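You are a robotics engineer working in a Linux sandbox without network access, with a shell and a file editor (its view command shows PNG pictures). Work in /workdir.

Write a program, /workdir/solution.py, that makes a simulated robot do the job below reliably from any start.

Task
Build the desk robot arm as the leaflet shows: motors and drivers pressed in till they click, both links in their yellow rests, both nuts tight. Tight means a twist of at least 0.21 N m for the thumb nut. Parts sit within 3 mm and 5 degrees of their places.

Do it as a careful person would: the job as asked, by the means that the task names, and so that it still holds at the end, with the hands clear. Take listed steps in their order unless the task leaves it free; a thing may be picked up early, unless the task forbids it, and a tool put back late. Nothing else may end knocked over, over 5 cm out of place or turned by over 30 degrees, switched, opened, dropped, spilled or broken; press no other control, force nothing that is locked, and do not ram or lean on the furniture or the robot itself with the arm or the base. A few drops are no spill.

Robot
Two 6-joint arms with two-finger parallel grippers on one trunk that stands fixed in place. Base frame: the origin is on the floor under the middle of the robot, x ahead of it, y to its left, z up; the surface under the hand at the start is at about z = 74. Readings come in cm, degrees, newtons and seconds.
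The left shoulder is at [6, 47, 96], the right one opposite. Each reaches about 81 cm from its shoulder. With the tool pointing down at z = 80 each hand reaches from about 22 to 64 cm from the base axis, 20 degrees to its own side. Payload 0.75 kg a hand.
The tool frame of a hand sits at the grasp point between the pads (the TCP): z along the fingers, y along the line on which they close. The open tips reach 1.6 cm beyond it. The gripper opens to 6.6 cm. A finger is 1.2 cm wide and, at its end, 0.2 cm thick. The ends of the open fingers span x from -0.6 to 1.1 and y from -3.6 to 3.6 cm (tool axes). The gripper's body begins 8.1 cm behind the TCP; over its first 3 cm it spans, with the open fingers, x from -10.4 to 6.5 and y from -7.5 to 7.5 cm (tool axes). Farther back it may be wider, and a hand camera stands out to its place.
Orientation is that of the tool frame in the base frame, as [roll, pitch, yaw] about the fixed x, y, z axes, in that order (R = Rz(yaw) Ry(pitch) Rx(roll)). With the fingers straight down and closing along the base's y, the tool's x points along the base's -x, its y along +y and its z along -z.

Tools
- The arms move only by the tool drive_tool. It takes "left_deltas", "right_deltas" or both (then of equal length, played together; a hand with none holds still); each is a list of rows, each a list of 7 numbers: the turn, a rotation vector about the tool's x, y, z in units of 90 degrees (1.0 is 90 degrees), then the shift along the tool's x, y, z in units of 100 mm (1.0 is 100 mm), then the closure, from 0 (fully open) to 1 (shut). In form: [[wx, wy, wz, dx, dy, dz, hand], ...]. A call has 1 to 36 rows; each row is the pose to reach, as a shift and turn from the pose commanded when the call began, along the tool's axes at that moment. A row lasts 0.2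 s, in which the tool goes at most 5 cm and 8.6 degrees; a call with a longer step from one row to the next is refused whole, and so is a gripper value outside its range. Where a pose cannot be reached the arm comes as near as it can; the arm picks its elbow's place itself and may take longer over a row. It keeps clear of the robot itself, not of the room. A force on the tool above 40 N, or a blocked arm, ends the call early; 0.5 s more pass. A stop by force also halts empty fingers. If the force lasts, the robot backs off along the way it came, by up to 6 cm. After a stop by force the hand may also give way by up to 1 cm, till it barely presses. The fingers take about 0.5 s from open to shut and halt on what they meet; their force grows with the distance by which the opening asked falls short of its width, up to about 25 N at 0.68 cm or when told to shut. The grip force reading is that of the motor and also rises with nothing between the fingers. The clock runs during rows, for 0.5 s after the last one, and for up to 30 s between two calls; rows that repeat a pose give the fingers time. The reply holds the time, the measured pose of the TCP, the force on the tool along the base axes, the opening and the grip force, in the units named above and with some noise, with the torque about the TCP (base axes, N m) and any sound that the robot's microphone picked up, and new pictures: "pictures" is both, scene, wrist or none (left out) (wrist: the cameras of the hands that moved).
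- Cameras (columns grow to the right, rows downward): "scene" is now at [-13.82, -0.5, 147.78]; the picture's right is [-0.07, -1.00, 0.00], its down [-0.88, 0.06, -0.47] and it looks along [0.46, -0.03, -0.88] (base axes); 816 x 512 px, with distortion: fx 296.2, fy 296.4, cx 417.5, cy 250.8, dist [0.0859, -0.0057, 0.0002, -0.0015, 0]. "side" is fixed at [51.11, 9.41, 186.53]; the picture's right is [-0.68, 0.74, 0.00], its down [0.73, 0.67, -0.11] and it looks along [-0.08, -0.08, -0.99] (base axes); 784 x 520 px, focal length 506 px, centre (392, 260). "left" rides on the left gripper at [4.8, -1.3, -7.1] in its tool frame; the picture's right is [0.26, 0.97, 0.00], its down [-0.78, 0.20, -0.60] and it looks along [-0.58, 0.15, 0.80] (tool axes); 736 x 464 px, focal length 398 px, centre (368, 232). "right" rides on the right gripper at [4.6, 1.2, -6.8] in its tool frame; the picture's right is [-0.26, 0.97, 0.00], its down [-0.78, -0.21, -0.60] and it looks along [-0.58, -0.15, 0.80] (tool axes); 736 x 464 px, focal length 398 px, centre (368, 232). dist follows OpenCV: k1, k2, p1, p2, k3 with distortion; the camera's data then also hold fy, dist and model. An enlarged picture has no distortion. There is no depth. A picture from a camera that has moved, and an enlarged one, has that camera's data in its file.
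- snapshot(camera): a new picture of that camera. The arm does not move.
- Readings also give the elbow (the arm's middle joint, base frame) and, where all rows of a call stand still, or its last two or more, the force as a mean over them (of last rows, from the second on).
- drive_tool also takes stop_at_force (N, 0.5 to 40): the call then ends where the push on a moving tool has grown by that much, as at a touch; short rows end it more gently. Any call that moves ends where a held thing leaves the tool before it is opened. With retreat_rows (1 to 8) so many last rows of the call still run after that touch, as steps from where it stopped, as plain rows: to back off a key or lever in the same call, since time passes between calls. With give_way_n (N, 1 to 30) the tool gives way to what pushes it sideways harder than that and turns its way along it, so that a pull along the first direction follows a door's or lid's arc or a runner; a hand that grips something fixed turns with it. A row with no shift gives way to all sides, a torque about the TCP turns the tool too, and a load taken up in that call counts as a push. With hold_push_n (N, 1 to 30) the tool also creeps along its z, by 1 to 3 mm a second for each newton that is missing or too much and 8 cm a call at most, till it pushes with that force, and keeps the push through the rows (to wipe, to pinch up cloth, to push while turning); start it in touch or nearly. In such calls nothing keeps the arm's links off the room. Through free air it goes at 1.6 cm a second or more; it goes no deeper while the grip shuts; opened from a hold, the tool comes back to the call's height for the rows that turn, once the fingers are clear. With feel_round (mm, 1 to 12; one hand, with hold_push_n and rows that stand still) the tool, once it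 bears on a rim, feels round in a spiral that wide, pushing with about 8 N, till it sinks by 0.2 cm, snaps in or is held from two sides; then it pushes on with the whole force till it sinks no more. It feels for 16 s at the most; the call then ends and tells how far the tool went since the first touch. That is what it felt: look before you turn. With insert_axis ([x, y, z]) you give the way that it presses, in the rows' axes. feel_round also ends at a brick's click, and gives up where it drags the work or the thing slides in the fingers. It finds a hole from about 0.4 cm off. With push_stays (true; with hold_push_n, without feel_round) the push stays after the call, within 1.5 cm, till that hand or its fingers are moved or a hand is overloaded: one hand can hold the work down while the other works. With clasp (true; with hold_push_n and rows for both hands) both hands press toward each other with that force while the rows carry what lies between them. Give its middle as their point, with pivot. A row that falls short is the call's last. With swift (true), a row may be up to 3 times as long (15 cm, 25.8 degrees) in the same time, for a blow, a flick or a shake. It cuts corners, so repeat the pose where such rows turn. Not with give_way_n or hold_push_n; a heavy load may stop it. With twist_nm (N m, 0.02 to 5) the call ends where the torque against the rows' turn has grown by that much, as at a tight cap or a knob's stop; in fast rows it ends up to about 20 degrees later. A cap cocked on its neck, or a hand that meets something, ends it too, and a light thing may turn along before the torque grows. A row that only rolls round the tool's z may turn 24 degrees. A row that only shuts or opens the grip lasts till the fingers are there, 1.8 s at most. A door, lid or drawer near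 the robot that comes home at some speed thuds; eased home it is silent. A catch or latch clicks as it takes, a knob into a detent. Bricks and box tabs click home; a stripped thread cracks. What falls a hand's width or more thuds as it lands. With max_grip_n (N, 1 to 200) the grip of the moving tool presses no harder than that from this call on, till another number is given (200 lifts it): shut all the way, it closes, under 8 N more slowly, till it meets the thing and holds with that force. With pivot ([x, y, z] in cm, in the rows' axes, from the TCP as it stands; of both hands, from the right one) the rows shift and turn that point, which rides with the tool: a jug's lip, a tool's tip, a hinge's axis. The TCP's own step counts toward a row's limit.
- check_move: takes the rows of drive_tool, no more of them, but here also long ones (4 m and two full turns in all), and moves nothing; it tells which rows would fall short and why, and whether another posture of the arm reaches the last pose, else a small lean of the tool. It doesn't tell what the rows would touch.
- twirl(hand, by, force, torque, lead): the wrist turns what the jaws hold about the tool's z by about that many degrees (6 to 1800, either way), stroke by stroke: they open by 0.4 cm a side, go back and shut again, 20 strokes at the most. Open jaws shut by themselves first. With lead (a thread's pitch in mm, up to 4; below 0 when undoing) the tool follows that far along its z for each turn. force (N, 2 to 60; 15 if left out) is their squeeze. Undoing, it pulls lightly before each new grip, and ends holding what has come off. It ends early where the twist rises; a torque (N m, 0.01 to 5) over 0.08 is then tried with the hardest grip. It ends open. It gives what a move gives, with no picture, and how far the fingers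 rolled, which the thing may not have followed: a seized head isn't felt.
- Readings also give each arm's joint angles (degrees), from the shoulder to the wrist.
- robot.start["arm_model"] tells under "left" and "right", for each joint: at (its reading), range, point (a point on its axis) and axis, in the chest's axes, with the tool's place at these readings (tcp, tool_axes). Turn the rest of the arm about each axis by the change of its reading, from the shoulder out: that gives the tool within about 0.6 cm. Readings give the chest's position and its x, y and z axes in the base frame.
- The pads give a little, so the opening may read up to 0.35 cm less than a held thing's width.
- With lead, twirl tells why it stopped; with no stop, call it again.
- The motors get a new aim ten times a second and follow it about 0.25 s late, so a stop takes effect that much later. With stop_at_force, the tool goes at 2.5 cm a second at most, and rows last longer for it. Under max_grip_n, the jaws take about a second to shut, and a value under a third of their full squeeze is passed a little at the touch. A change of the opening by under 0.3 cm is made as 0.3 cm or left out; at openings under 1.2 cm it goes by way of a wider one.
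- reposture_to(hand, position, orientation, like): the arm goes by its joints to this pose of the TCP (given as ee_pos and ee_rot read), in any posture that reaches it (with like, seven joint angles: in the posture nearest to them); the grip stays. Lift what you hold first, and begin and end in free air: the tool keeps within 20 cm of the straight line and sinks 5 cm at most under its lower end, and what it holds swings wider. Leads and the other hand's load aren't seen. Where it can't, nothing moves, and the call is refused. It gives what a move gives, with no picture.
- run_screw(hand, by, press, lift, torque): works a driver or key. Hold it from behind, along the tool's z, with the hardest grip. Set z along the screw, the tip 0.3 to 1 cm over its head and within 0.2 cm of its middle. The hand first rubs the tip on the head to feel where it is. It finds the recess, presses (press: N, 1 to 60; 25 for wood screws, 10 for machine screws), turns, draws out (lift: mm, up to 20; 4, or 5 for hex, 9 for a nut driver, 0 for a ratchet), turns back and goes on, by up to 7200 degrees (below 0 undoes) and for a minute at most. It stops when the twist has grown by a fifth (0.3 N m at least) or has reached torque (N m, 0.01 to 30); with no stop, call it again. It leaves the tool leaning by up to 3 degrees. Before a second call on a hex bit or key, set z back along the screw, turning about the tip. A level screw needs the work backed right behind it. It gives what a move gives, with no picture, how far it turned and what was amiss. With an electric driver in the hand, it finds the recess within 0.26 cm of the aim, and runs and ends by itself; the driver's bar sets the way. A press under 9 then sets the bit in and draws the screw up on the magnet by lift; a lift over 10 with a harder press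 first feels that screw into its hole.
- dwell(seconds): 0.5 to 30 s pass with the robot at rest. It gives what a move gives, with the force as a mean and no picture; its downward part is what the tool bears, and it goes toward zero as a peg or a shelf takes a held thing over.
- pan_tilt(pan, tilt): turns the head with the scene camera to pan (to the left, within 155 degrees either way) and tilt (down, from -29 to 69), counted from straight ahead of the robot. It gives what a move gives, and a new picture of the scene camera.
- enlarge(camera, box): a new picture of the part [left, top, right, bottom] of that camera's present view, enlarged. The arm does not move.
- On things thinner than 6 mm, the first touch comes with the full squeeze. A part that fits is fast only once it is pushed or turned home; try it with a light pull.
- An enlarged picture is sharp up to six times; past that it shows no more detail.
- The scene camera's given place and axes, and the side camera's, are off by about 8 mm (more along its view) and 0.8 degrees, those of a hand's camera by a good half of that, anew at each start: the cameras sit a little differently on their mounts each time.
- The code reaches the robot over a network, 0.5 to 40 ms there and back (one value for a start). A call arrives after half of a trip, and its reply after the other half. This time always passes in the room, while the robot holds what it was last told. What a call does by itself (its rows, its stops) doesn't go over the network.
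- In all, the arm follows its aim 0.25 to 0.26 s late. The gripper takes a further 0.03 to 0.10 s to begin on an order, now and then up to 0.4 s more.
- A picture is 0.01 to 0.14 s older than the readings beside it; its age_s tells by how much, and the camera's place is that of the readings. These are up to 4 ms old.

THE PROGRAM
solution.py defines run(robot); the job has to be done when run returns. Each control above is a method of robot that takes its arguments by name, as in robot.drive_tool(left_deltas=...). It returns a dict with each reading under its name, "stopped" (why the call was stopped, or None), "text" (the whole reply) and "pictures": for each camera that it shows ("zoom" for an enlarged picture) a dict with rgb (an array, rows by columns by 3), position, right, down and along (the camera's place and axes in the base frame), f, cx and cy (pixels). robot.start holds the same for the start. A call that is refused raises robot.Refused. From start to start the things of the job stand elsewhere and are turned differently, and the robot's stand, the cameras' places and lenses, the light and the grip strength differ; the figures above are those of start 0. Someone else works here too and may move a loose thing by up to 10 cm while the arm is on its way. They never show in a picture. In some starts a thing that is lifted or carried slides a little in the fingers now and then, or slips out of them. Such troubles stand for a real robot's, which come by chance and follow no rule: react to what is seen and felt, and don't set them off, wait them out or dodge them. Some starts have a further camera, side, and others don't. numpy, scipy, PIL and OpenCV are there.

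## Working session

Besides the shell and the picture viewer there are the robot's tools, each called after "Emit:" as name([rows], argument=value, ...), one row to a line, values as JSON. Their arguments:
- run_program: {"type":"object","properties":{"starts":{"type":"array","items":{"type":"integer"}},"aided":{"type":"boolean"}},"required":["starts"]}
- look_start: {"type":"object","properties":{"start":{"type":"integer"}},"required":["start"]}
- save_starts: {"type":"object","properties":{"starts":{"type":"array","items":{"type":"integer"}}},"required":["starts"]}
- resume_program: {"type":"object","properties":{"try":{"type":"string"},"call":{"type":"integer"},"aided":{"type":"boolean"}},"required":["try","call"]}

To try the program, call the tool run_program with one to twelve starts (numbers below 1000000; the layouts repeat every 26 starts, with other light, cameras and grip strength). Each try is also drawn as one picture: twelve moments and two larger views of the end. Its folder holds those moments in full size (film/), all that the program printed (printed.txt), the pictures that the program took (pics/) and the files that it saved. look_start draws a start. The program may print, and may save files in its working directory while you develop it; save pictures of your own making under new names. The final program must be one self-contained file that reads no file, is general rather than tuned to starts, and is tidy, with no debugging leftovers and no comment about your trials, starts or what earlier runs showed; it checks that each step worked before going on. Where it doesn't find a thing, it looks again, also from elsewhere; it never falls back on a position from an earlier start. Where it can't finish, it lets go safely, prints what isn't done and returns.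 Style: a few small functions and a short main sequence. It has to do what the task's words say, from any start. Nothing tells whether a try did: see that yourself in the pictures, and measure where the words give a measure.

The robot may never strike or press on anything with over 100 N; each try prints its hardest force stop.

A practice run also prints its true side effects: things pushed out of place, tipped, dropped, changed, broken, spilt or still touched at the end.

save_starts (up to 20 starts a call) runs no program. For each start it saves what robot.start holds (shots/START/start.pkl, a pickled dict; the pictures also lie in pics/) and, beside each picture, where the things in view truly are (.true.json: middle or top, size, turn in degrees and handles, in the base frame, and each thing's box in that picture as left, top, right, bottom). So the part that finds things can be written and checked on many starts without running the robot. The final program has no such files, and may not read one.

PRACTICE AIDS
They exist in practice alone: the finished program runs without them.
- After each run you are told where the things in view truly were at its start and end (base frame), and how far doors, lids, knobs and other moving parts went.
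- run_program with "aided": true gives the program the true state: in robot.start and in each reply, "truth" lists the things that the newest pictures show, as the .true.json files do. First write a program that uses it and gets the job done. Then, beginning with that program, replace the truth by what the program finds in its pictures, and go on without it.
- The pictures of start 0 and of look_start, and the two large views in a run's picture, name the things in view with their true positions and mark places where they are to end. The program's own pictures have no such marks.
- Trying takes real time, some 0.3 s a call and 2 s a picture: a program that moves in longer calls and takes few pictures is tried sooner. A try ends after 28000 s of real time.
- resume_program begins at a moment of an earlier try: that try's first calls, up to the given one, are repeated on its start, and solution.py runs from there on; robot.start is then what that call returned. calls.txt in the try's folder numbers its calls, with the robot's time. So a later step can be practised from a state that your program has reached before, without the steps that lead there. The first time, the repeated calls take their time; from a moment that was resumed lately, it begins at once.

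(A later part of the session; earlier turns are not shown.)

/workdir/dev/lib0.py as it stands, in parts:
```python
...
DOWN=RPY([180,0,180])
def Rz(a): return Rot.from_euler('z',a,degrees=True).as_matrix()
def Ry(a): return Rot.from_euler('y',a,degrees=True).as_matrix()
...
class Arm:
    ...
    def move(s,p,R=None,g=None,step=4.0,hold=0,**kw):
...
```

View /tmp/m.png

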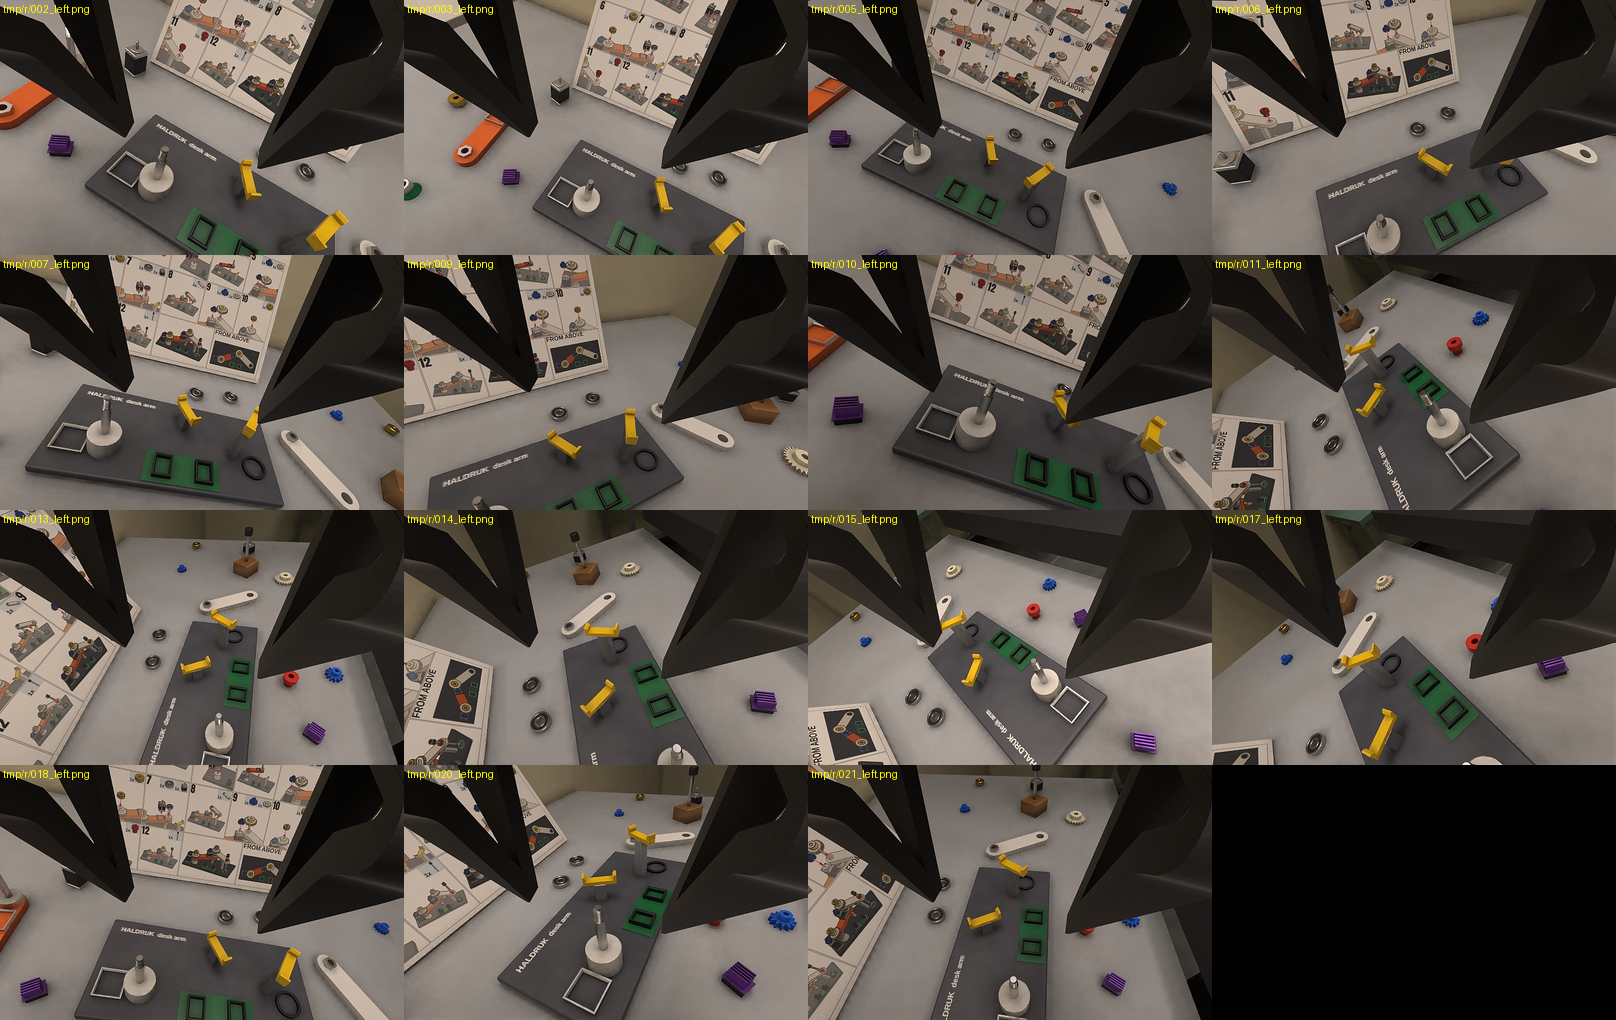

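```bash
cd /workdir; cat > dev/grid.py <<'EOF'
import sys
from PIL import Image, ImageDraw
def grid(f,box,k,out='/tmp/m.png',step=20):
    im=Image.open(f).convert('RGB').crop(box); im=im.resize((im.width*k,im.height*k),Image.BICUBIC)
    d=ImageDraw.Draw(im)
    for x in range((box[0]//step+1)*step,box[2],step):
        d.text(((x-box[0])*k,0),str(x),fill=(255,255,0))
        for y in range((box[1]//step+1)*step,box[3],step):
            X,Y=(x-box[0])*k,(y-box[1])*k; d.ellipse([X-1,Y-1,X+1,Y+1],fill=(255,0,255))
    for y in range((box[1]//step+1)*step,box[3],step): d.text((0,(y-box[1])*k),str(y),fill=(255,255,0))
    im.save(out)
if __name__=='__main__': grid(sys.argv[1],[int(v) for v in sys.argv[2:6]],int(sys.argv[6]))
EOF
python3 - <<'EOF'
import sys; sys.path.insert(0,'dev')
from PIL import Image
a=Image.open('runs/009_start10/pics/007_left.png').crop((200,0,720,240)).resize((1560,720),Image.BICUBIC)
b=Image.open('runs/009_start10/pics/020_left.png').crop((200,0,600,340)).resize((1200,1020),Image.BICUBIC)
M=Image.new('RGB',(1560,1740)); M.paste(a,(0,0)); M.paste(b,(0,720)); M.save('/tmp/m.png')
EOF
```

```text
(no output)
```

View /tmp/m.png

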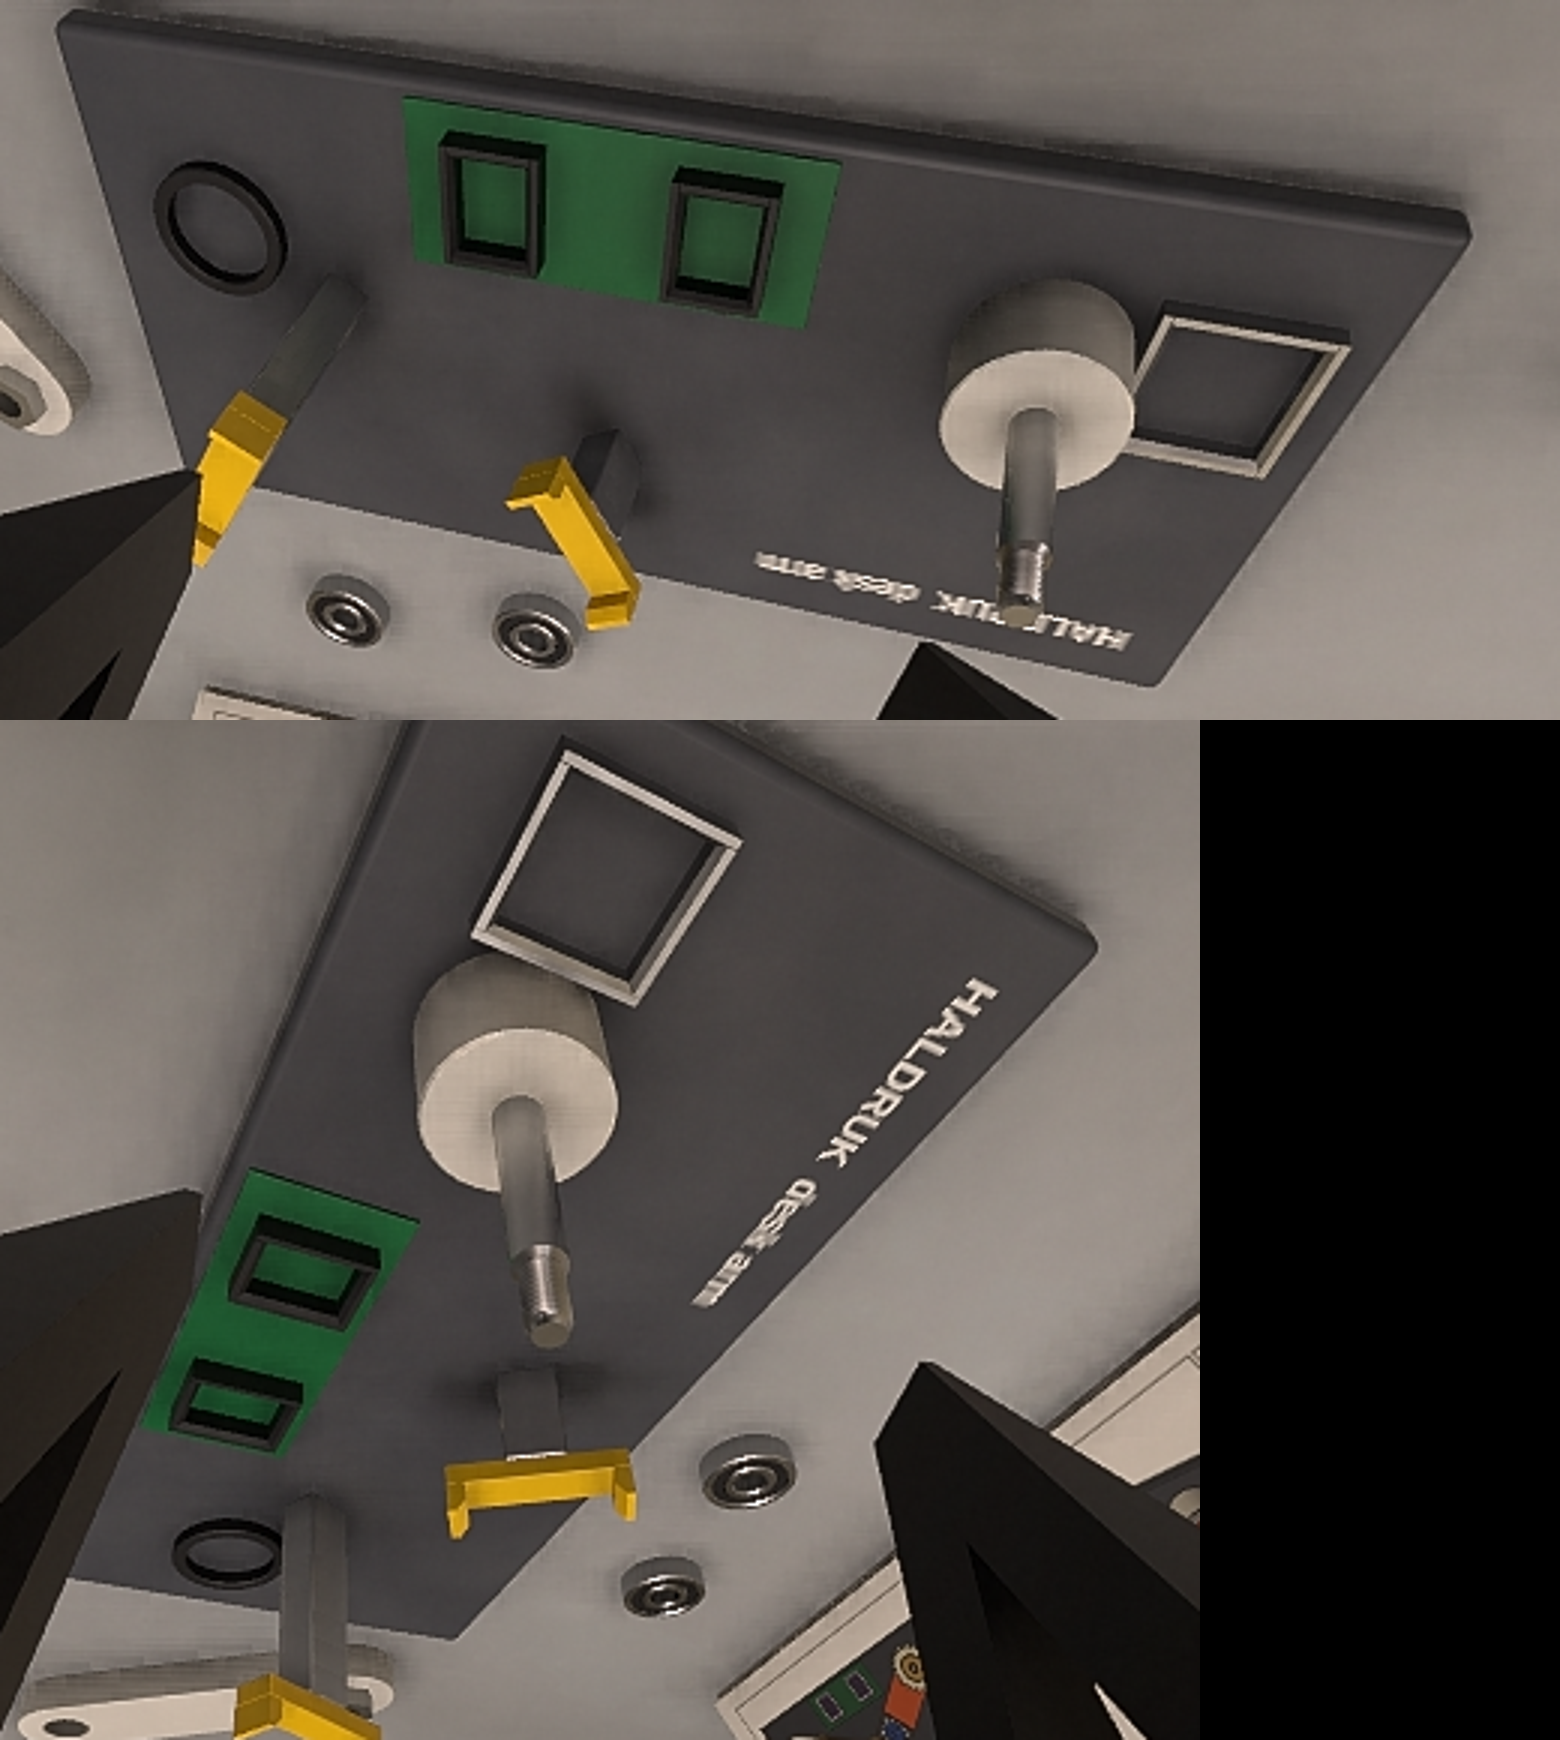

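```bash
cd /workdir; python3 - <<'EOF'
import numpy as np, json, pickle
from scipy.optimize import least_squares
from scipy.spatial.transform import Rotation as Rot
A={'p+-':(60,32),'p--':(1468,238),'p-+':(1155,686),'g+-':(405,98),'g--':(839,162),'g-+':(804,328),'g++':(413,260),'m+-':(1165,317),'m--':(1350,345),'m-+':(1263,477),'ped':(1036,419),'tip':(1020,612),
'd1+-':(673,181),'d1--':(783,197),'d1-+':(758,317),'d1++':(660,300),'d2+-':(439,146),'d2--':(546,162),'d2-+':(541,277),'d2++':(443,262),'ring':(218,232),'r1a':(533,500),'r1b':(608,628),'r2a':(235,448)}
B={'p-+':(1097,948),'p++':(455,1640),'g--':(250,1169),'g-+':(420,1221),'g++':(287,1456),'g+-':(143,1428),'m--':(567,750),'m-+':(743,840),'m++':(636,1006),'m+-':(472,936),'ped':(517,1108),'tip':(549,1331),
'd1--':(256,1229),'d1-+':(381,1270),'d1++':(344,1331),'d1+-':(228,1293),'d2--':(193,1370),'d2-+':(303,1400),'d2++':(273,1453),'d2+-':(168,1424),'ring':(228,1556),'r1a':(457,1536),'r1b':(626,1517),'r2a':(255,1745)}
A={k:(200+v[0]/3,v[1]/3) for k,v in A.items()}; B={k:(200+v[0]/3,(v[1]-720)/3) for k,v in B.items()}
cams=[json.load(open(f'runs/009_start10/pics/{n}_left.json')) for n in('007','020')]
Rb=Rot.from_euler('z',-90,degrees=True).as_matrix(); tb=np.array([43.5,-2,74])
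C=[(Rb.T@np.array([c['right'],c['down'],c['along']]).T,Rb.T@(np.array(c['position'])-tb),c['f']) for c in cams]
fix={'p+-':(14.9,-6.9,1.15),'p--':(-14.9,-6.9,1.15),'p-+':(-14.9,6.9,1.15),'p++':(14.9,6.9,1.15)}
names=[k for k in A if k in B and k not in fix]
def res(x):
    P=dict(fix); P.update({n:x[12+3*i:15+3*i] for i,n in enumerate(names)})
    r=[]
    for j,obs in enumerate((A,B)):
        R=Rot.from_rotvec(x[6*j:6*j+3]).as_matrix()@C[j][0]; t=C[j][1]+x[6*j+3:6*j+6]
        for k,uv in obs.items():
            if k in P:
                q=R.T@(np.array(P[k])-t); r+=list(np.array([368,232])+C[j][2]*q[:2]/q[2]-uv)
    r.append((P['tip'][2]-9.4)*3)
    return np.array(r)
s=least_squares(res,np.r_[np.zeros(12),np.tile([0,0,2.],len(names))],loss='soft_l1')
print(np.round(np.degrees(s.x[[0,1,2,6,7,8]]),2),s.x[[3,4,5,9,10,11]].round(2),np.abs(s.fun).max())
for i,n in enumerate(names): print(n,s.x[12+3*i:15+3*i].round(2))
EOF
```

```text
[ 0.03 -2.11  0.08  1.59 -0.81  1.48] [-0.03 -1.83  0.11 -0.54 -1.73 -0.32] 1.921358398827266
g+- [ 6.22 -6.48  1.09]
g-- [-3.46 -6.61  1.25]
g-+ [-3.48 -2.63  1.31]
g++ [ 6.44 -2.32  0.96]
m+- [-10.5   -4.82   1.94]
m-- [-13.91  -4.82   1.88]
m-+ [-13.91  -1.33   1.88]
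ped [-8.64 -3.16  3.71]
tip [-8.7  -3.35  9.37]
d1+- [-0.19 -6.03  1.81]
d1-- [-2.54 -6.15  2.03]
d1-+ [-2.45 -3.22  2.09]
d1++ [-0.18 -3.2   2.04]
d2+- [ 5.15 -5.97  1.75]
d2-- [ 2.62 -6.04  1.9 ]
d2-+ [ 2.73 -3.19  1.95]
d2++ [ 5.2  -3.13  1.93]
ring [11.79 -2.34  1.21]
r1a [1.72 0.31 5.9 ]
r1b [-0.4   3.91  6.07]
r2a [ 7.26 -2.86  9.25]
```

```bash
cd /workdir; mkdir -p src; cat > src/a_geom.py <<'EOF'
import cv2
import numpy as np
from scipy.optimize import least_squares
from scipy.spatial import ConvexHull
from scipy.spatial.transform import Rotation

UP = np.array([0.0, 0.0, 1.0])


def turn(axis, degrees):
    return Rotation.from_rotvec(np.asarray(axis, float) * degrees, degrees=True).as_matrix()


def pose(place=(0, 0, 0), yaw=0.0, axes=None):
    T = np.eye(4)
    T[:3, :3] = turn(UP, yaw) if axes is None else axes
    T[:3, 3] = place
    return T


def inv(T):
    return pose(-T[:3, :3].T @ T[:3, 3], axes=T[:3, :3].T)


def apply(T, points):
    return np.asarray(points, float) @ T[:3, :3].T + T[:3, 3]


def twist(v):
    """The pose for a shift v[:3] (cm) and a rotation vector v[3:] (radians)."""
    return pose(v[:3], axes=Rotation.from_rotvec(v[3:]).as_matrix())


def untwist(T):
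    return np.r_[T[:3, 3], Rotation.from_matrix(T[:3, :3]).as_rotvec()]


def unit(v):
    v = np.asarray(v, float)
    return v / np.maximum(np.linalg.norm(v, axis=-1, keepdims=True), 1e-9)


def wrap(angle, period=360.0):
    return (angle + period / 2) % period - period / 2


def yaw_of(T):
    return np.degrees(np.arctan2(T[1, 0], T[0, 0]))


def lean_of(T):
    return np.degrees(np.arccos(np.clip(T[2, 2], -1, 1)))


def ring(r, z, n=24, at=(0, 0), start=0.0):
    a = np.radians(start + np.arange(n) * 360 / n)
    return np.c_[at[0] + r * np.cos(a), at[1] + r * np.sin(a), np.full(n, z)]


def rect(x, y, z, at=(0, 0)):
    return np.array([[at[0] + i * x / 2, at[1] + j * y / 2, z] for i, j in ((1, 1), (-1, 1), (-1, -1), (1, -1))])
EOF
cat > dev/ident.py <<'EOF'
"""identification helpers: parametrised models fitted over many views"""
import sys, json, pickle, glob
sys.path.insert(0,'/workdir/src')
import numpy as np, cv2
from a_geom import *
from scipy.ndimage import map_coordinates
class Shape:
    def __init__(s,dens=1): s.E=[]; s.S=[]; s.tag=[]; s.T=np.eye(4); s.cur=''; s.dens=dens
    def add(s,p,t,r):
        s.E.append(np.c_[apply(s.T,p),t@s.T[:3,:3].T,np.broadcast_to(r,len(p))]); s.tag+=[s.cur]*len(p)
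    def line(s,a,b,n,r=0,r1=None):
        a,b=np.array(a,float),np.array(b,float); n=int(n*s.dens); u=((np.arange(n)+.8)/(n+.6))[:,None]
        s.add(a+u*(b-a),np.tile(unit(b-a),(n,1)),r if r1 is None else r+u[:,0]*(r1-r))
    def loop(s,P,n,r=0):
        for i in range(len(P)): s.line(P[i],P[(i+1)%len(P)],n if np.isscalar(n) else n[i%len(n)],r)
    def circle(s,r,z,n,at=(0,0)):
        n=int(n*s.dens); s.add(ring(r,z,n,at),ring(1,0,n,start=90),0)
    def sides(s,r,z0,z1,n,at=(0,0)):
        s.line((*at,z0),(*at,z1),n,r); s.line((*at,z1),(*at,z0),n,r)
    def solid(s,*P): s.S.append(apply(s.T,np.vstack(P)))
    def drum(s,r,z0,z1,at=(0,0),r1=None): s.solid(ring(r,z0,32,at),ring(r if r1 is None else r1,z1,32,at))
    def done(s): s.E=np.vstack(s.E); s.tag=np.array(s.tag); return s
def pts(E,T):
    P=apply(T,E[:,:3]); t=E[:,3:6]@T[:3,:3].T; r=E[:,6:7]
    v=P-(P*t).sum(1,keepdims=True)*t; d=np.linalg.norm(v,axis=1,keepdims=True); v=v/d
    n=np.cross(v,t); sn=r/d
    return P+r*(np.sqrt(1-sn**2)*n-sn*v),t
def planes(V):
    e=ConvexHull(V).equations
    return np.unique(e.round(6),axis=0)
def hidden(P,solids,T,slack=0.03):
    Ti=inv(T); o=Ti[:3,3]; Q=apply(Ti,P); h=np.zeros(len(P),bool)
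    for e in solids:
        a=e[:,:3]@o+e[:,3]+slack; b=Q@e[:,:3].T+e[:,3]+slack
        with np.errstate(all='ignore'): u=a/(a-b)
        lo=np.where((a>0)&(b<=0),u,0).max(1); hi=np.where((a<=0)&(b>0),u,1).min(1)
        h|=~((a>0)&(b>0)).any(1)&(lo<hi)
    return h
def prj(pic,P): return np.array([pic['cx'],pic['cy']])+pic['f']*P[:,:2]/P[:,2:]
def camT(pic):
    R=np.array([pic['right'],pic['down'],pic['along']]).T; U,_,Vt=np.linalg.svd(R)
    return pose(pic['position'],axes=U@Vt)
def img(pic):
    if 'g' not in pic: pic['g']=cv2.GaussianBlur(pic['rgb'].astype(np.float32),(0,0),0.7)
    return pic['g']
def samp(I,uv):
    sh=uv.shape[:-1]; m=(uv.reshape(len(uv),-1,2)-0.5).astype(np.float32)
    return cv2.remap(I,m[...,0],m[...,1],cv2.INTER_LINEAR,borderMode=cv2.BORDER_REPLICATE).reshape(*sh,-1)
def normals(pic,P,t):
    uv=prj(pic,P); d=unit(prj(pic,P+1e-3*t)-uv); return uv,np.c_[-d[:,1],d[:,0]]
def search(pic,uv,n,R,thr=3.0):
    k=np.arange(-R-1,R+1.01,0.5); t=np.c_[n[:,1],-n[:,0]]
    g=uv[:,None,None]+k[None,:,None,None]*n[:,None,None]+np.array([-1.2,0,1.2])[None,None,:,None]*t[:,None,None]
    pr=samp(img(pic),g).mean(2); d=np.linalg.norm(pr[:,2:]-pr[:,:-2],axis=2)/np.sqrt(3); k=k[1:-1]
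    pk=(d[:,1:-1]>=d[:,2:])&(d[:,1:-1]>d[:,:-2])&(d[:,1:-1]>thr); k=k[1:-1]
    sc=pk*np.sqrt(d[:,1:-1])*np.exp(-0.5*(k/(0.6*R))**2); i=sc.argmax(1); a=np.arange(len(i))
    y0,y1,y2=d[a,i],d[a,i+1],d[a,i+2]
    off=k[i]+0.25*(y0-y2)/np.minimum(y0-2*y1+y2,-1e-6)
    return off,sc[a,i]>0,y1
def inside(pic,uv,P,m=3):
    H,W=pic['rgb'].shape[:2]; return (P[:,2]>1)&(uv[:,0]>m)&(uv[:,0]<W-m)&(uv[:,1]>m)&(uv[:,1]<H-m)
def visible(pic,sh,T,sol):
    P,t=pts(sh.E,T); uv,n=normals(pic,P,t); ok=inside(pic,uv,P)&~hidden(P,sol,T)
    if 'mask' in pic:
        i=np.where(ok)[0]; ok[i]=~pic['mask'][uv[i,1].astype(int),uv[i,0].astype(int)]
    return ok,P,uv,n
def field(pic,s):
    key='F%g'%s
    if key not in pic:
        I=cv2.GaussianBlur(pic['rgb'].astype(np.float32),(0,0),1.0); gx=cv2.Sobel(I,-1,1,0)/8; gy=cv2.Sobel(I,-1,0,1)/8
        tr=(gx*gx+gy*gy).mean(2)+16
        pic[key]=cv2.GaussianBlur(np.dstack([(gx*gx-gy*gy).mean(2)/tr,2*(gx*gy).mean(2)/tr]),(0,0),s)
    return pic[key]
def coarse(pic,sh,T,sol,R,s=1.5,step=2):
    ok,P,uv,n=visible(pic,sh,T,sol); uv,n=uv[ok],n[ok]; F=field(pic,s)
    if ok.sum()<10: return T,0
    k=np.arange(-R,R+1,step); sft=np.stack(np.meshgrid(k,k),-1).reshape(-1,2)
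    v=samp(F,uv[:,None]+sft[None]); w=np.c_[n[:,0]**2-n[:,1]**2,2*n[:,0]*n[:,1]]
    sc=(v*w[:,None]).sum(2).mean(0); b=sft[sc.argmax()]
    c=P[ok].mean(0); T=T.copy(); T[:2,3]+=b*c[2]/pic['f']
    return T,sc.max()
def jac(pic,P,n,T):
    g=np.c_[n,-(n*P[:,:2]).sum(1)/P[:,2]]*pic['f']/P[:,2:]; g=g@T[:3,:3]
    return np.c_[g,np.cross(apply(inv(T),P),g)]
def refine(pic,sh,T,sol,Rs=(8,6,4,3,2,2),sig=(3,3,3,.1,.1,.1)):
    T0=T.copy(); W=np.diag(1/np.array(sig)**2)
    for R in Rs:
        ok,P,uv,n=visible(pic,sh,T,sol)
        if ok.sum()<8: return T,0,0
        off,f,st=search(pic,uv[ok],n[ok],R); J=jac(pic,P[ok],n[ok],T)[f]; r=off[f]; x=np.zeros(6); e=untwist(inv(T0)@T)
        for _ in range(6):
            w=1/(1+((r-J@x)/(R/4))**2)**1.5
            x=np.linalg.solve((J.T*w)@J+W,(J.T*w)@r-W@e)
        T=T@twist(x)
    return T,(np.abs(r-J@x)<max(1,R/2)).sum()/ok.sum(),ok.sum()
def bundle(model,par,free,views,Rs=(4,3,2,2),prior=None,verbose=True):
    """views: list of dict(pic,T, optional sig)"""
    par=dict(par)
    for R in Rs:
        sh=model(par); sol=[planes(v) for v in sh.S]
        dE=[model({**par,k:par[k]+1e-3}).E for k in free]
        H=np.zeros((len(free),)*2); b=np.zeros(len(free)); rows=[]
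        for v in views:
            pic=v['pic']; Rv=R*v.get('k',1)
            v['T'],v['q'],v['n']=refine(pic,sh,v['T'],sol,(Rv,),v.get('sig',(3,3,3,.1,.1,.1)))
            T=v['T']; ok,P,uv,n=visible(pic,sh,T,sol)
            if ok.sum()<8: continue
            off,f,st=search(pic,uv[ok],n[ok],Rv); i=np.where(ok)[0][f]; r=off[f]
            J=jac(pic,P[i],n[i],T); K=np.stack([((prj(pic,pts(E[i],T)[0])-uv[i])*n[i]).sum(1)/1e-3 for E in dE],1)
            w=1/(1+(r/(Rv/3))**2)**1.5/v.get('k',1)**2
            A=(J.T*w)@J+np.diag(1/np.array(v.get('sig',(3,3,3,.1,.1,.1)))**2); B=(J.T*w)@K; Ai=np.linalg.inv(A)
            H+=(K.T*w)@K-B.T@Ai@B; b+=(K.T*w)@r-B.T@Ai@((J.T*w)@r)
            rows.append((sh.tag[ok],f,off*P[ok,2]/pic['f']*10))
        C=np.linalg.inv(H+np.eye(len(free))*25); x=C@b
        for k,d in zip(free,x): par[k]+=d
    if verbose:
        print(', '.join(f"{k}={par[k]:.3f}"+('?' if np.sqrt(C[i,i])>0.03 else '') for i,k in enumerate(free)))
        tg=np.concatenate([r[0] for r in rows]); f=np.concatenate([r[1] for r in rows]); o=np.concatenate([r[2] for r in rows])
        print('; '.join(f"{t}: n{(tg==t).sum()} f{f[tg==t].mean():.2f} m{np.median(o[(tg==t)&f]):.2f} s{1.48*np.median(np.abs(o[(tg==t)&f])):.2f}" for t in dict.fromkeys(tg) if ((tg==t)&f).sum()>0))
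    return par
def overlay(pic,sh,T,k=3,crop=True,R=2):
    sol=[planes(v) for v in sh.S]; ok,P,uv,n=visible(pic,sh,T,sol); uv=uv[ok]; off,f,_=search(pic,uv,n[ok],R)
    I=cv2.resize(pic['rgb'],None,fx=k,fy=k,interpolation=cv2.INTER_CUBIC)
    for p,g in zip(uv,f): cv2.circle(I,(int(p[0]*k-.5),int(p[1]*k-.5)),1,(0,255,255) if g else (255,0,255),-1)
    if crop:
        a=np.maximum((uv.min(0)-8)*k,0).astype(int); b=((uv.max(0)+8)*k).astype(int); I=I[a[1]:b[1],a[0]:b[0]]
    return I
def tile(ims,cols=2,out='/tmp/m.png'):
    from PIL import Image
    w=max(i.shape[1] for i in ims); h=max(i.shape[0] for i in ims); M=np.zeros((h*((len(ims)+cols-1)//cols),w*cols,3),np.uint8)
    for k,i in enumerate(ims): M[k//cols*h:k//cols*h+i.shape[0],k%cols*w:k%cols*w+i.shape[1]]=i
    Image.fromarray(M).save(out)
def loadpic(f):
    p=json.load(open(f[:-4]+'.json')); p={k:(np.array(v) if isinstance(v,list) else v) for k,v in p.items()}
    p['rgb']=cv2.imread(f)[...,::-1].copy(); return p
EOF
cat > dev/id_base.py <<'EOF'
from ident import *
P0=dict(L=30,W=14,h=1.2,pr=0.25,gx=1.4,gy=-4.5,gl=9.8,gw=4.1,gh=1.3,px=-8.6,py=-3.1,pedr=1.7,pedh=3.7,postr=.5,posth=7.8,tipr=.3,tiph=9.4,
 mx=-12.2,my=-3.1,mo=3.44,mh=1.9,mi=2.9,mih=1.7,d1=-1.3,d2=3.9,dy=-4.6,dl=2.35,dw=2.9,dh=2.0,di=.3,rx=11.6,ry=-2.5,ro=1.7,ri=1.4,rh=1.5,
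 r1x=.66,r1y=2.1,r1a=30/10,r1z=5.1,r2x=8.5,r2y=-.9,r2a=-30/10,r2z=8.4,rw=1.0,rl=4.4,rt=.4,lip=.9,rin=3.7,lipw=.15)
def model(p):
    globals().update(p); s=Shape()
    s.cur='plate'; s.loop(rect(L-2*pr,W-2*pr,h-pr),(40,20),pr); s.solid(rect(L,W,0.1),rect(L,W,h-pr*.6),rect(L-2*pr*.6,W-2*pr*.6,h))
    s.cur='green'; s.loop(rect(gl,gw,gh,(gx,gy)),(20,10))
    s.cur='pedtop'; s.circle(pedr,pedh,40,(px,py)); s.cur='pedside'; s.sides(pedr+.03,h,pedh,6,(px,py)); s.cur='pedbot'; s.circle(pedr+.03,h,30,(px,py)); s.drum(pedr,h,pedh,(px,py))
    s.cur='post'; s.sides(postr,pedh,posth,10,(px,py)); s.drum(postr,pedh,posth,(px,py)); s.drum(.38,posth,tiph-.1,(px,py))
    s.cur='tip'; s.circle(tipr,tiph,12,(px,py))
    s.cur='mo'; s.loop(rect(mo,mo,mh,(mx,my)),10); s.cur='mi'; s.loop(rect(mi,mi,mih,(mx,my)),8)
    def walls(x,y,z0,z1,at,t):
        for i in(-1,1):
            s.solid(rect(t,y,z0,(at[0]+i*(x-t)/2,at[1])),rect(t*.4,y,z1,(at[0]+i*(x-t*.4)/2,at[1])),rect(t,y,z1-.2,(at[0]+i*(x-t)/2,at[1])))
            s.solid(rect(x,t,z0,(at[0],at[1]+i*(y-t)/2)),rect(x,t*.4,z1,(at[0],at[1]+i*(y-t*.4)/2)),rect(x,t,z1-.2,(at[0],at[1]+i*(y-t)/2)))
    walls(mo,mo,h,mh,(mx,my),(mo-mi)/2)
    for d in(d1,d2):
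        s.cur='dtop'; s.loop(rect(dl,dw,dh,(d,dy)),6); s.cur='dbot'; s.loop(rect(dl,dw,gh,(d,dy)),6)
        s.cur='din'; s.loop(rect(dl-2*di,dw-2*di,gh,(d,dy)),5); walls(dl,dw,gh,dh,(d,dy),di)
    s.cur='ringo'; s.circle(ro,rh,24,(rx,ry)); s.cur='ringi'; s.circle(ri,h,24,(rx,ry));  s.cur='ringb'; s.circle(ro,h,24,(rx,ry))
    a=ring(ro,h,16,(rx,ry)); b=ring(ri,h,16,(rx,ry))
    for i in range(16):
        q=np.array([a[i],a[i-1],b[i],b[i-1]]); s.solid(q,q+[0,0,rh-h])
    for x,y,a,z in((r1x,r1y,r1a,r1z),(r2x,r2y,r2a,r2z)):
        s.T=pose((x,y,z),a*10)
        s.cur='rbot'; s.loop(rect(rw,rl,-rt),(3,10)); s.solid(rect(rw,rl,-rt),rect(rw,rl,0))
        s.solid(rect(1.,1.2,h-z),rect(1.,1.2,-rt))
        for i in(-1,1):
            s.cur='rtop'; s.line((i*rw/2,-rin/2,0),(i*rw/2,rin/2,0),10)
            s.cur='rlip'; s.line((-rw/2,i*rl/2,lip),(rw/2,i*rl/2,lip),3)
            s.cur='rvert'
            for j in(-1,1): s.line((j*rw/2,i*rl/2,-rt),(j*rw/2,i*rl/2,lip),3)
            s.solid(rect(rw,(rl-rin)/2,0,(0,i*(rl+rin)/4)),rect(rw,lipw,lip,(0,i*(rl-lipw)/2)))
    return s.done()
def fingermask(pics):
    m=np.max([p['rgb'].max(2) for p in pics],0); sd=np.std([cv2.GaussianBlur(p['rgb'].mean(2),(0,0),1) for p in pics],0)
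    k=((m<125)&(sd<22)).astype(np.uint8); k=cv2.morphologyEx(k,cv2.MORPH_OPEN,np.ones((5,5),np.uint8))
    return cv2.dilate(k,np.ones((11,11),np.uint8))>0
if __name__=='__main__':
    views=[]; sh=model(P0); sol=[planes(v) for v in sh.S]
    for run in('009_start10','009_start6'):
        log=pickle.load(open(f'/workdir/runs/{run}/log.pkl','rb')); b=log[0]['truth'][0]; TB=pose((*b['centre'][:2],74),b['yaw'])
        for side in('left','right'):
            rs=[r for r in log[1:] if r['cmd'][0]==side]; mask=fingermask([r['pictures'][side] for r in rs])
            for r in rs:
                pic=r['pictures'][side]; pic['mask']=mask; T0=inv(camT(pic))@TB
                best=None
                for yaw in(-3,0,3):
                    T,sc=coarse(pic,sh,T0@pose(yaw=yaw),sol,44,2.5,3); T,q,n=refine(pic,sh,T,sol,(10,8,6,4,3,2))
                    if best is None or q>best[1]: best=(T,q,n)
                print(f'{best[1]:.2f}',end=' ')
                views.append(dict(pic=pic,T=best[0],q=best[1],r={k:v for k,v in r.items() if k!='pictures'},side=side,run=run,TB=TB))
                for k in list(pic):
                    if k[0]=='F': del pic[k]
            print()
    par=bundle(model,P0,[k for k in P0 if k not in('L','W','h','lipw')],[v for v in views if v['q']>0.5],(4,4,3,3,2,2,2))
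    print([round(v['q'],2) for v in views])
    for v in views: v['pic'].pop('g',None)
    pickle.dump((par,views),open('/workdir/dev/base_views.pkl','wb'))
    sh=model(par); tile([overlay(views[i]['pic'],sh,views[i]['T']) for i in(4,14)],1)
EOF
cd dev; time python3 id_base.py
```

```text
0.49 0.67 0.69 0.75 0.53 0.63 0.47 0.61 0.73 0.62 0.67 0.59 0.62 0.55 0.70 0.64 
0.51 0.59 0.62 0.64 0.61 0.58 0.64 0.62 0.58 0.63 0.66 0.67 0.50 0.79 0.75 0.65 
0.62 0.70 0.73 0.62 0.67 0.55 0.62 0.68 0.69 0.62 0.65 0.61 0.67 0.64 0.63 0.60 
0.36 0.29 0.45 0.50 0.39 0.35 0.56 0.26 0.63 0.40 0.26 0.27 0.49 0.46 0.47 0.40 
pr=0.613, gx=1.377, gy=-4.594, gl=9.515, gw=3.976, gh=1.271, px=-8.488, py=-2.999, pedr=1.833, pedh=3.635, postr=0.489, posth=7.800?, tipr=0.299, tiph=9.119, mx=-12.109, my=-3.001, mo=3.497, mh=1.697, mi=2.956, mih=1.445, d1=-1.209, d2=3.973, dy=-4.596, dl=2.277, dw=2.869, dh=1.947, di=0.296, rx=11.351, ry=-2.512, ro=1.745, ri=1.328, rh=1.557, r1x=0.871, r1y=2.281, r1a=3.015, r1z=4.579, r2x=8.376, r2y=-0.864, r2a=-2.993, r2z=8.085, rw=1.206, rl=4.384, rt=0.002, lip=0.990, rin=3.700?
plate: n2126 f0.98 m0.01 s0.08; green: n1692 f0.99 m-0.00 s0.19; pedtop: n1064 f0.99 m0.07 s0.14; pedside: n351 f0.93 m-0.30 s0.48; pedbot: n369 f0.67 m-0.08 s0.23; post: n640 f0.98 m0.00 s0.15; tip: n365 f0.99 m0.00 s0.10; mo: n803 f1.00 m0.00 s0.07; mi: n640 f0.99 m0.01 s0.30; dtop: n1435 f0.99 m-0.00 s0.15; dbot: n631 f0.98 m-0.04 s0.17; din: n684 f0.98 m0.01 s0.09; rbot: n1593 f0.91 m-0.00 s0.10; rtop: n1457 f0.98 m0.00 s0.08; rlip: n434 f0.97 m0.00 s0.59; rvert: n645 f0.91 m0.02 s0.48; ringo: n614 f0.98 m-0.01 s0.17; ringi: n350 f0.97 m-0.01 s0.12; ringb: n345 f0.97 m0.03 s0.11
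[np.float64(0.49), np.float64(0.9), np.float64(0.92), np.float64(0.92), np.float64(0.94), np.float64(0.91), np.float64(0.47), np.float64(0.94), np.float64(0.94), np.float64(0.94), np.float64(0.97), np.float64(0.53), np.float64(0.94), np.float64(0.95), np.float64(0.92), np.float64(0.95), np.float64(0.86), np.float64(0.91), np.float64(0.93), np.float64(0.91), np.float64(0.92), np.float64(0.89), np.float64(0.92), np.float64(0.86), np.float64(0.91), np.float64(0.99), np.float64(0.94), np.float64(0.94), np.float64(0.72), np.float64(0.93), np.float64(0.93), np.float64(0.87), np.float64(0.9), np.float64(0.88), np.float64(0.94), np.float64(0.93), np.float64(0.91), np.float64(0.89), np.float64(0.92), np.float64(0.89), np.float64(0.92), np.float64(0.93), np.float64(0.97), np.float64(0.92), np.float64(0.93), np.float64(0.88), np.float64(0.93), np.float64(0.94), np.float64(0.36), np.float64(0.29), np.float64(0.45), np.float64(0.5), np.float64(0.39), np.float64(0.35), np.float64(0.88), np.float64(0.26), np.float64(0.74), np.float64(0.4), np.float64(0.26), np.float64(0.27), np.float64(0.49), np.float64(0.46), np.float64(0.47), np.float64(0.4)]
real	0m21.726s
user	0m22.139s
sys	0m0.865s
```

View /tmp/m.png

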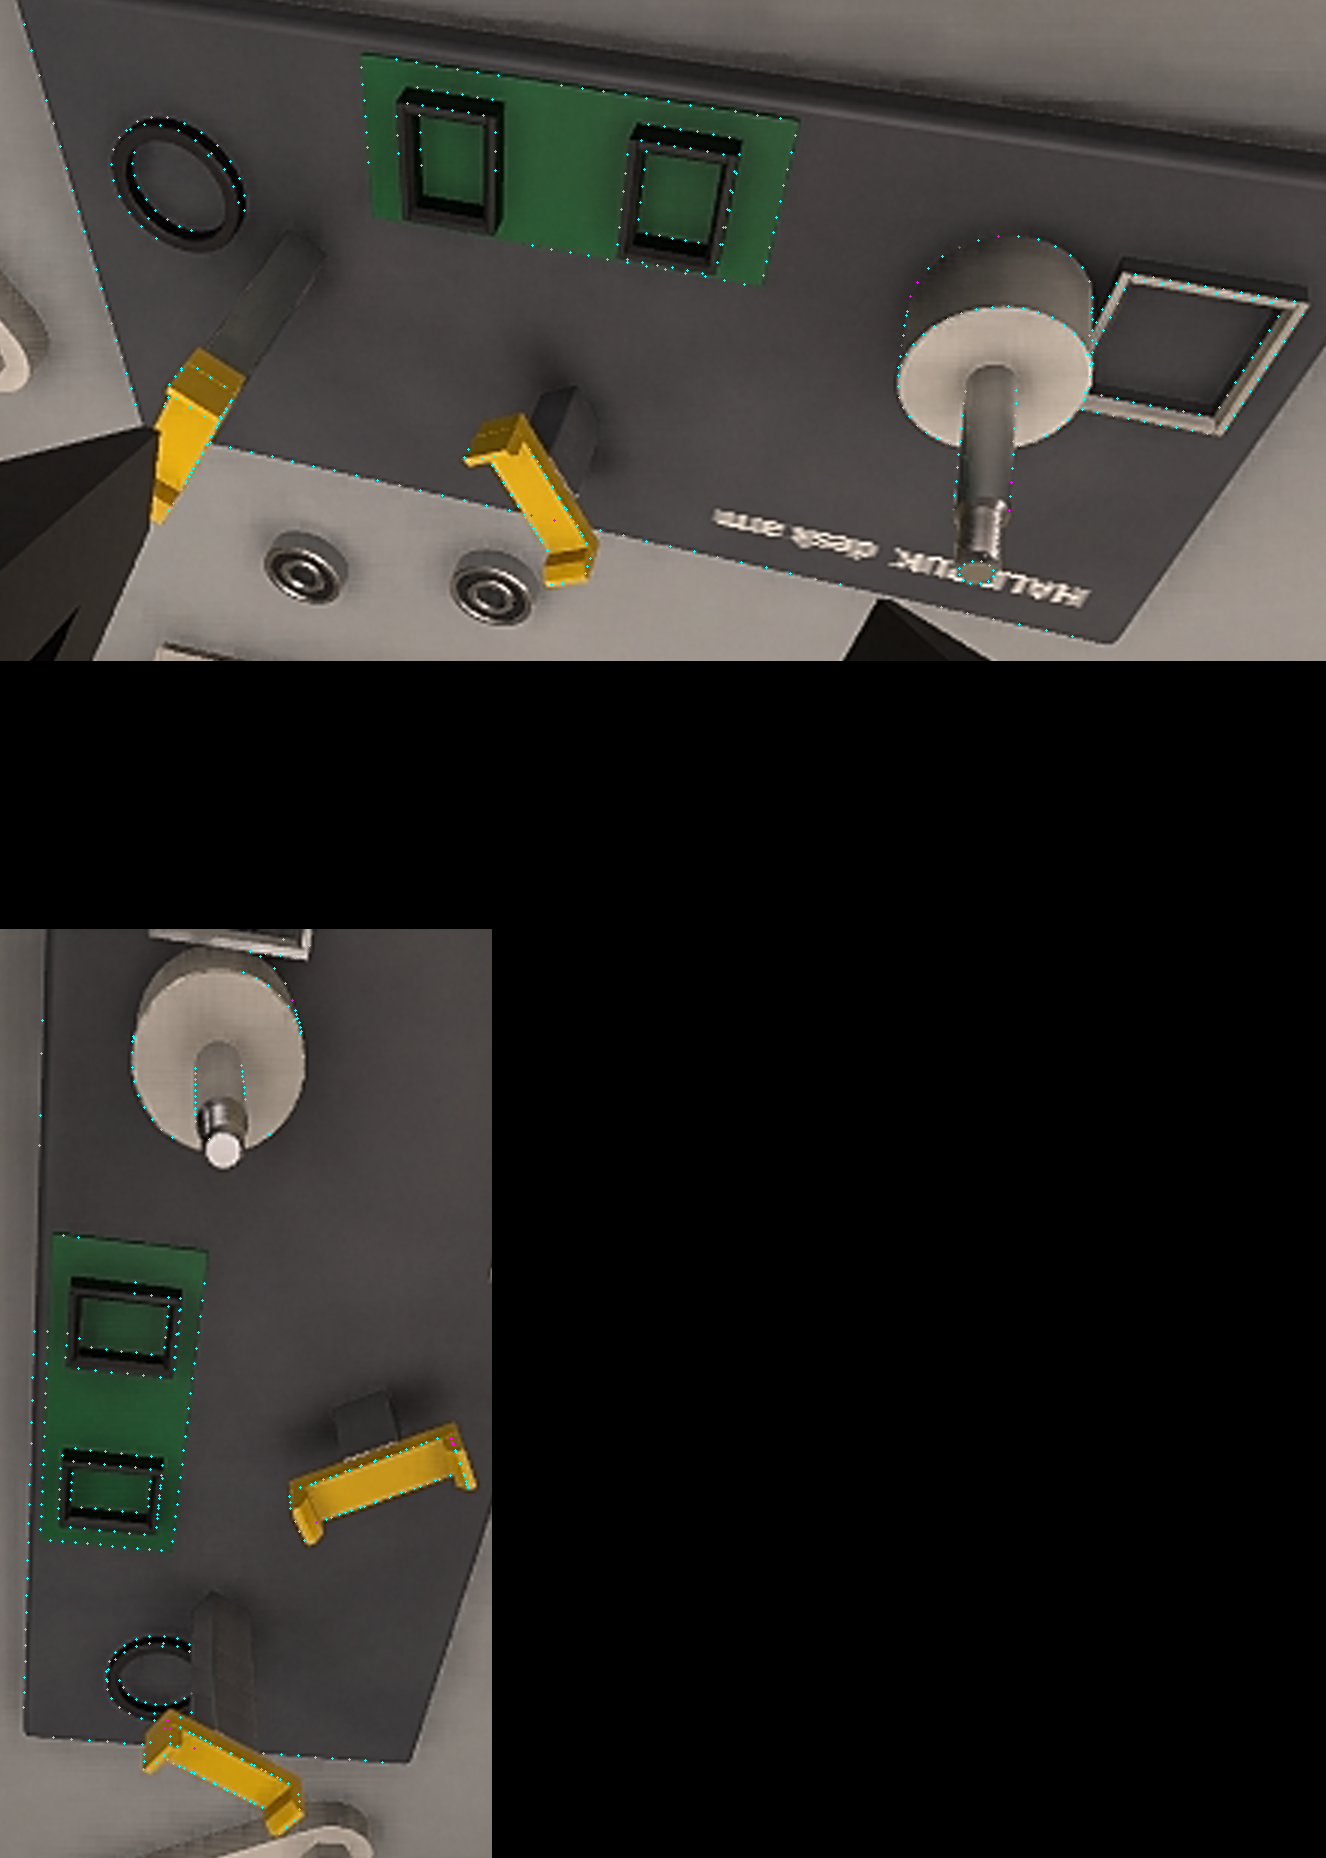

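```bash
cd /workdir; cat dev/lib0.py > solution.py; cat >> solution.py <<'EOF'
import time
LOG=[]
def run(robot):
    L=Arm(robot,'left'); R=Arm(robot,'right')
    def rec(tag,A,r):
        r['cmd']=(A.side,A.p.copy(),A.R.copy()); r['tag']=tag; LOG.append(r)
    for A,sg in((L,1),(R,-1)):
        A.move([30,sg*25,95],DOWN)
        for g in(0,.3,.6,.8,1):
            rec('open',A,A.move(A.p,g=g,hold=4,pictures='wrist')); print(g,A.r[A.side+'_opening'],A.r[A.side+'_grip_force'])
        A.move(A.p,g=0,hold=3)
    L.move([35,12,97],Rz(-90)@Ry(-45)@DOWN)
    for yaw,g in((0,0),(90,0),(90,1),(-90,0.5)):
        R.move([35,-12,92],Rz(yaw)@DOWN,g=g,hold=4)
        s=robot.snapshot(camera='left'); rec('side',R,s)
    R.move([30,-35,100],DOWN)
    p0=np.array([43,10,92.]); R0=Rz(-45)@DOWN
    rec('stair0',L,L.move(p0,R0,hold=3,pictures='wrist'))
    t0=time.time()
    for ax in range(3):
        for k in [1,2,3,4,5,6,5,4,3,2,1,0,-1,-2,-3,-2,-1,0]:
            p=p0.copy(); p[ax]+=k*0.1
            r=L.move(p,hold=1,pictures='wrist' if k in(6,0,-3,3) else 'none'); rec('stair',L,r)
        print(time.time()-t0)
    for d in(1,2,4,8): 
        r=robot.dwell(seconds=d); rec('dwell',L,r)
    pickle.dump(LOG,open('log.pkl','wb'))
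EOF
```

```text
(no output)
```

Emit:
run_program(starts=[10], aided=true)

```text
start 10: the program ran to its end; ended at 114 s after 83 calls; force stops 0; side effects: none; picture: runs/010_start10/film.png
truly, at the start (base frame, cm): arm base middle [43.5, -2.0, 78.7], turned -90.0 degrees; upper arm link middle [44.5, 27.5, 78.0], turned 7.0 degrees; forearm link middle [43.6, -25.1, 75.0], turned -149.0 degrees; ball bearing middle [55.3, -5.2, 74.4], turned -37.0 degrees; large gear middle [29.3, 38.3, 74.9], turned -104.0 degrees; small gear middle [23.3, -8.3, 74.8], turned -94.0 degrees; ball bearing middle [56.7, -12.3, 74.4], turned 104.0 degrees; large gear middle [30.6, -37.3, 74.9], turned 116.0 degrees; small gear middle [59.7, -39.3, 74.8], turned 130.0 degrees; suction cup middle [30.7, 29.1, 75.2], turned -78.0 degrees; guide bush middle [30.8, -5.4, 75.2], turned 51.0 degrees; lift rod middle [41.1, -40.6, 80.2], turned -124.0 degrees; tall motor middle [57.6, 22.0, 77.1], turned -104.0 degrees; short motor middle [41.2, -52.0, 76.4], turned -131.0 degrees; thumb nut middle [46.1, 37.0, 74.8], turned -13.0 degrees; motor driver middle [27.8, 2.8, 75.2], turned -120.0 degrees
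truly, at the end (base frame, cm): arm base middle [43.5, -2.0, 78.7], turned -90.0 degrees; upper arm link middle [44.5, 27.5, 78.0], turned 7.0 degrees; forearm link middle [43.6, -25.1, 75.0], turned -149.0 degrees; ball bearing middle [55.3, -5.2, 74.4], turned -37.0 degrees; large gear middle [29.3, 38.3, 74.9], turned -104.0 degrees; small gear middle [23.3, -8.3, 74.8], turned -94.0 degrees; ball bearing middle [56.7, -12.3, 74.4], turned 104.0 degrees; large gear middle [30.6, -37.3, 74.9], turned 116.0 degrees; small gear middle [59.7, -39.3, 74.8], turned 130.0 degrees; suction cup middle [30.7, 29.1, 75.2], turned -78.0 degrees; guide bush middle [30.8, -5.4, 75.2], turned 51.0 degrees; lift rod middle [41.1, -40.6, 80.2], turned -124.0 degrees; tall motor middle [57.6, 22.0, 77.1], turned -104.0 degrees; short motor middle [41.2, -52.0, 76.4], turned -131.0 degrees; thumb nut middle [46.1, 37.0, 74.8], turned -13.0 degrees; motor driver middle [27.8, 2.8, 75.2], turned -120.0 degrees
0 6.59 0.0
0.3 4.6 0.0
0.6 2.6 0.2
0.8 1.29 0.1
1 0.0 25.7
0 6.59 0.1
0.3 4.6 0.0
0.6 2.6 0.0
0.8 1.29 0.1
1 0.0 25.5
17.24185538291931
34.17300057411194
50.66228532791138
```

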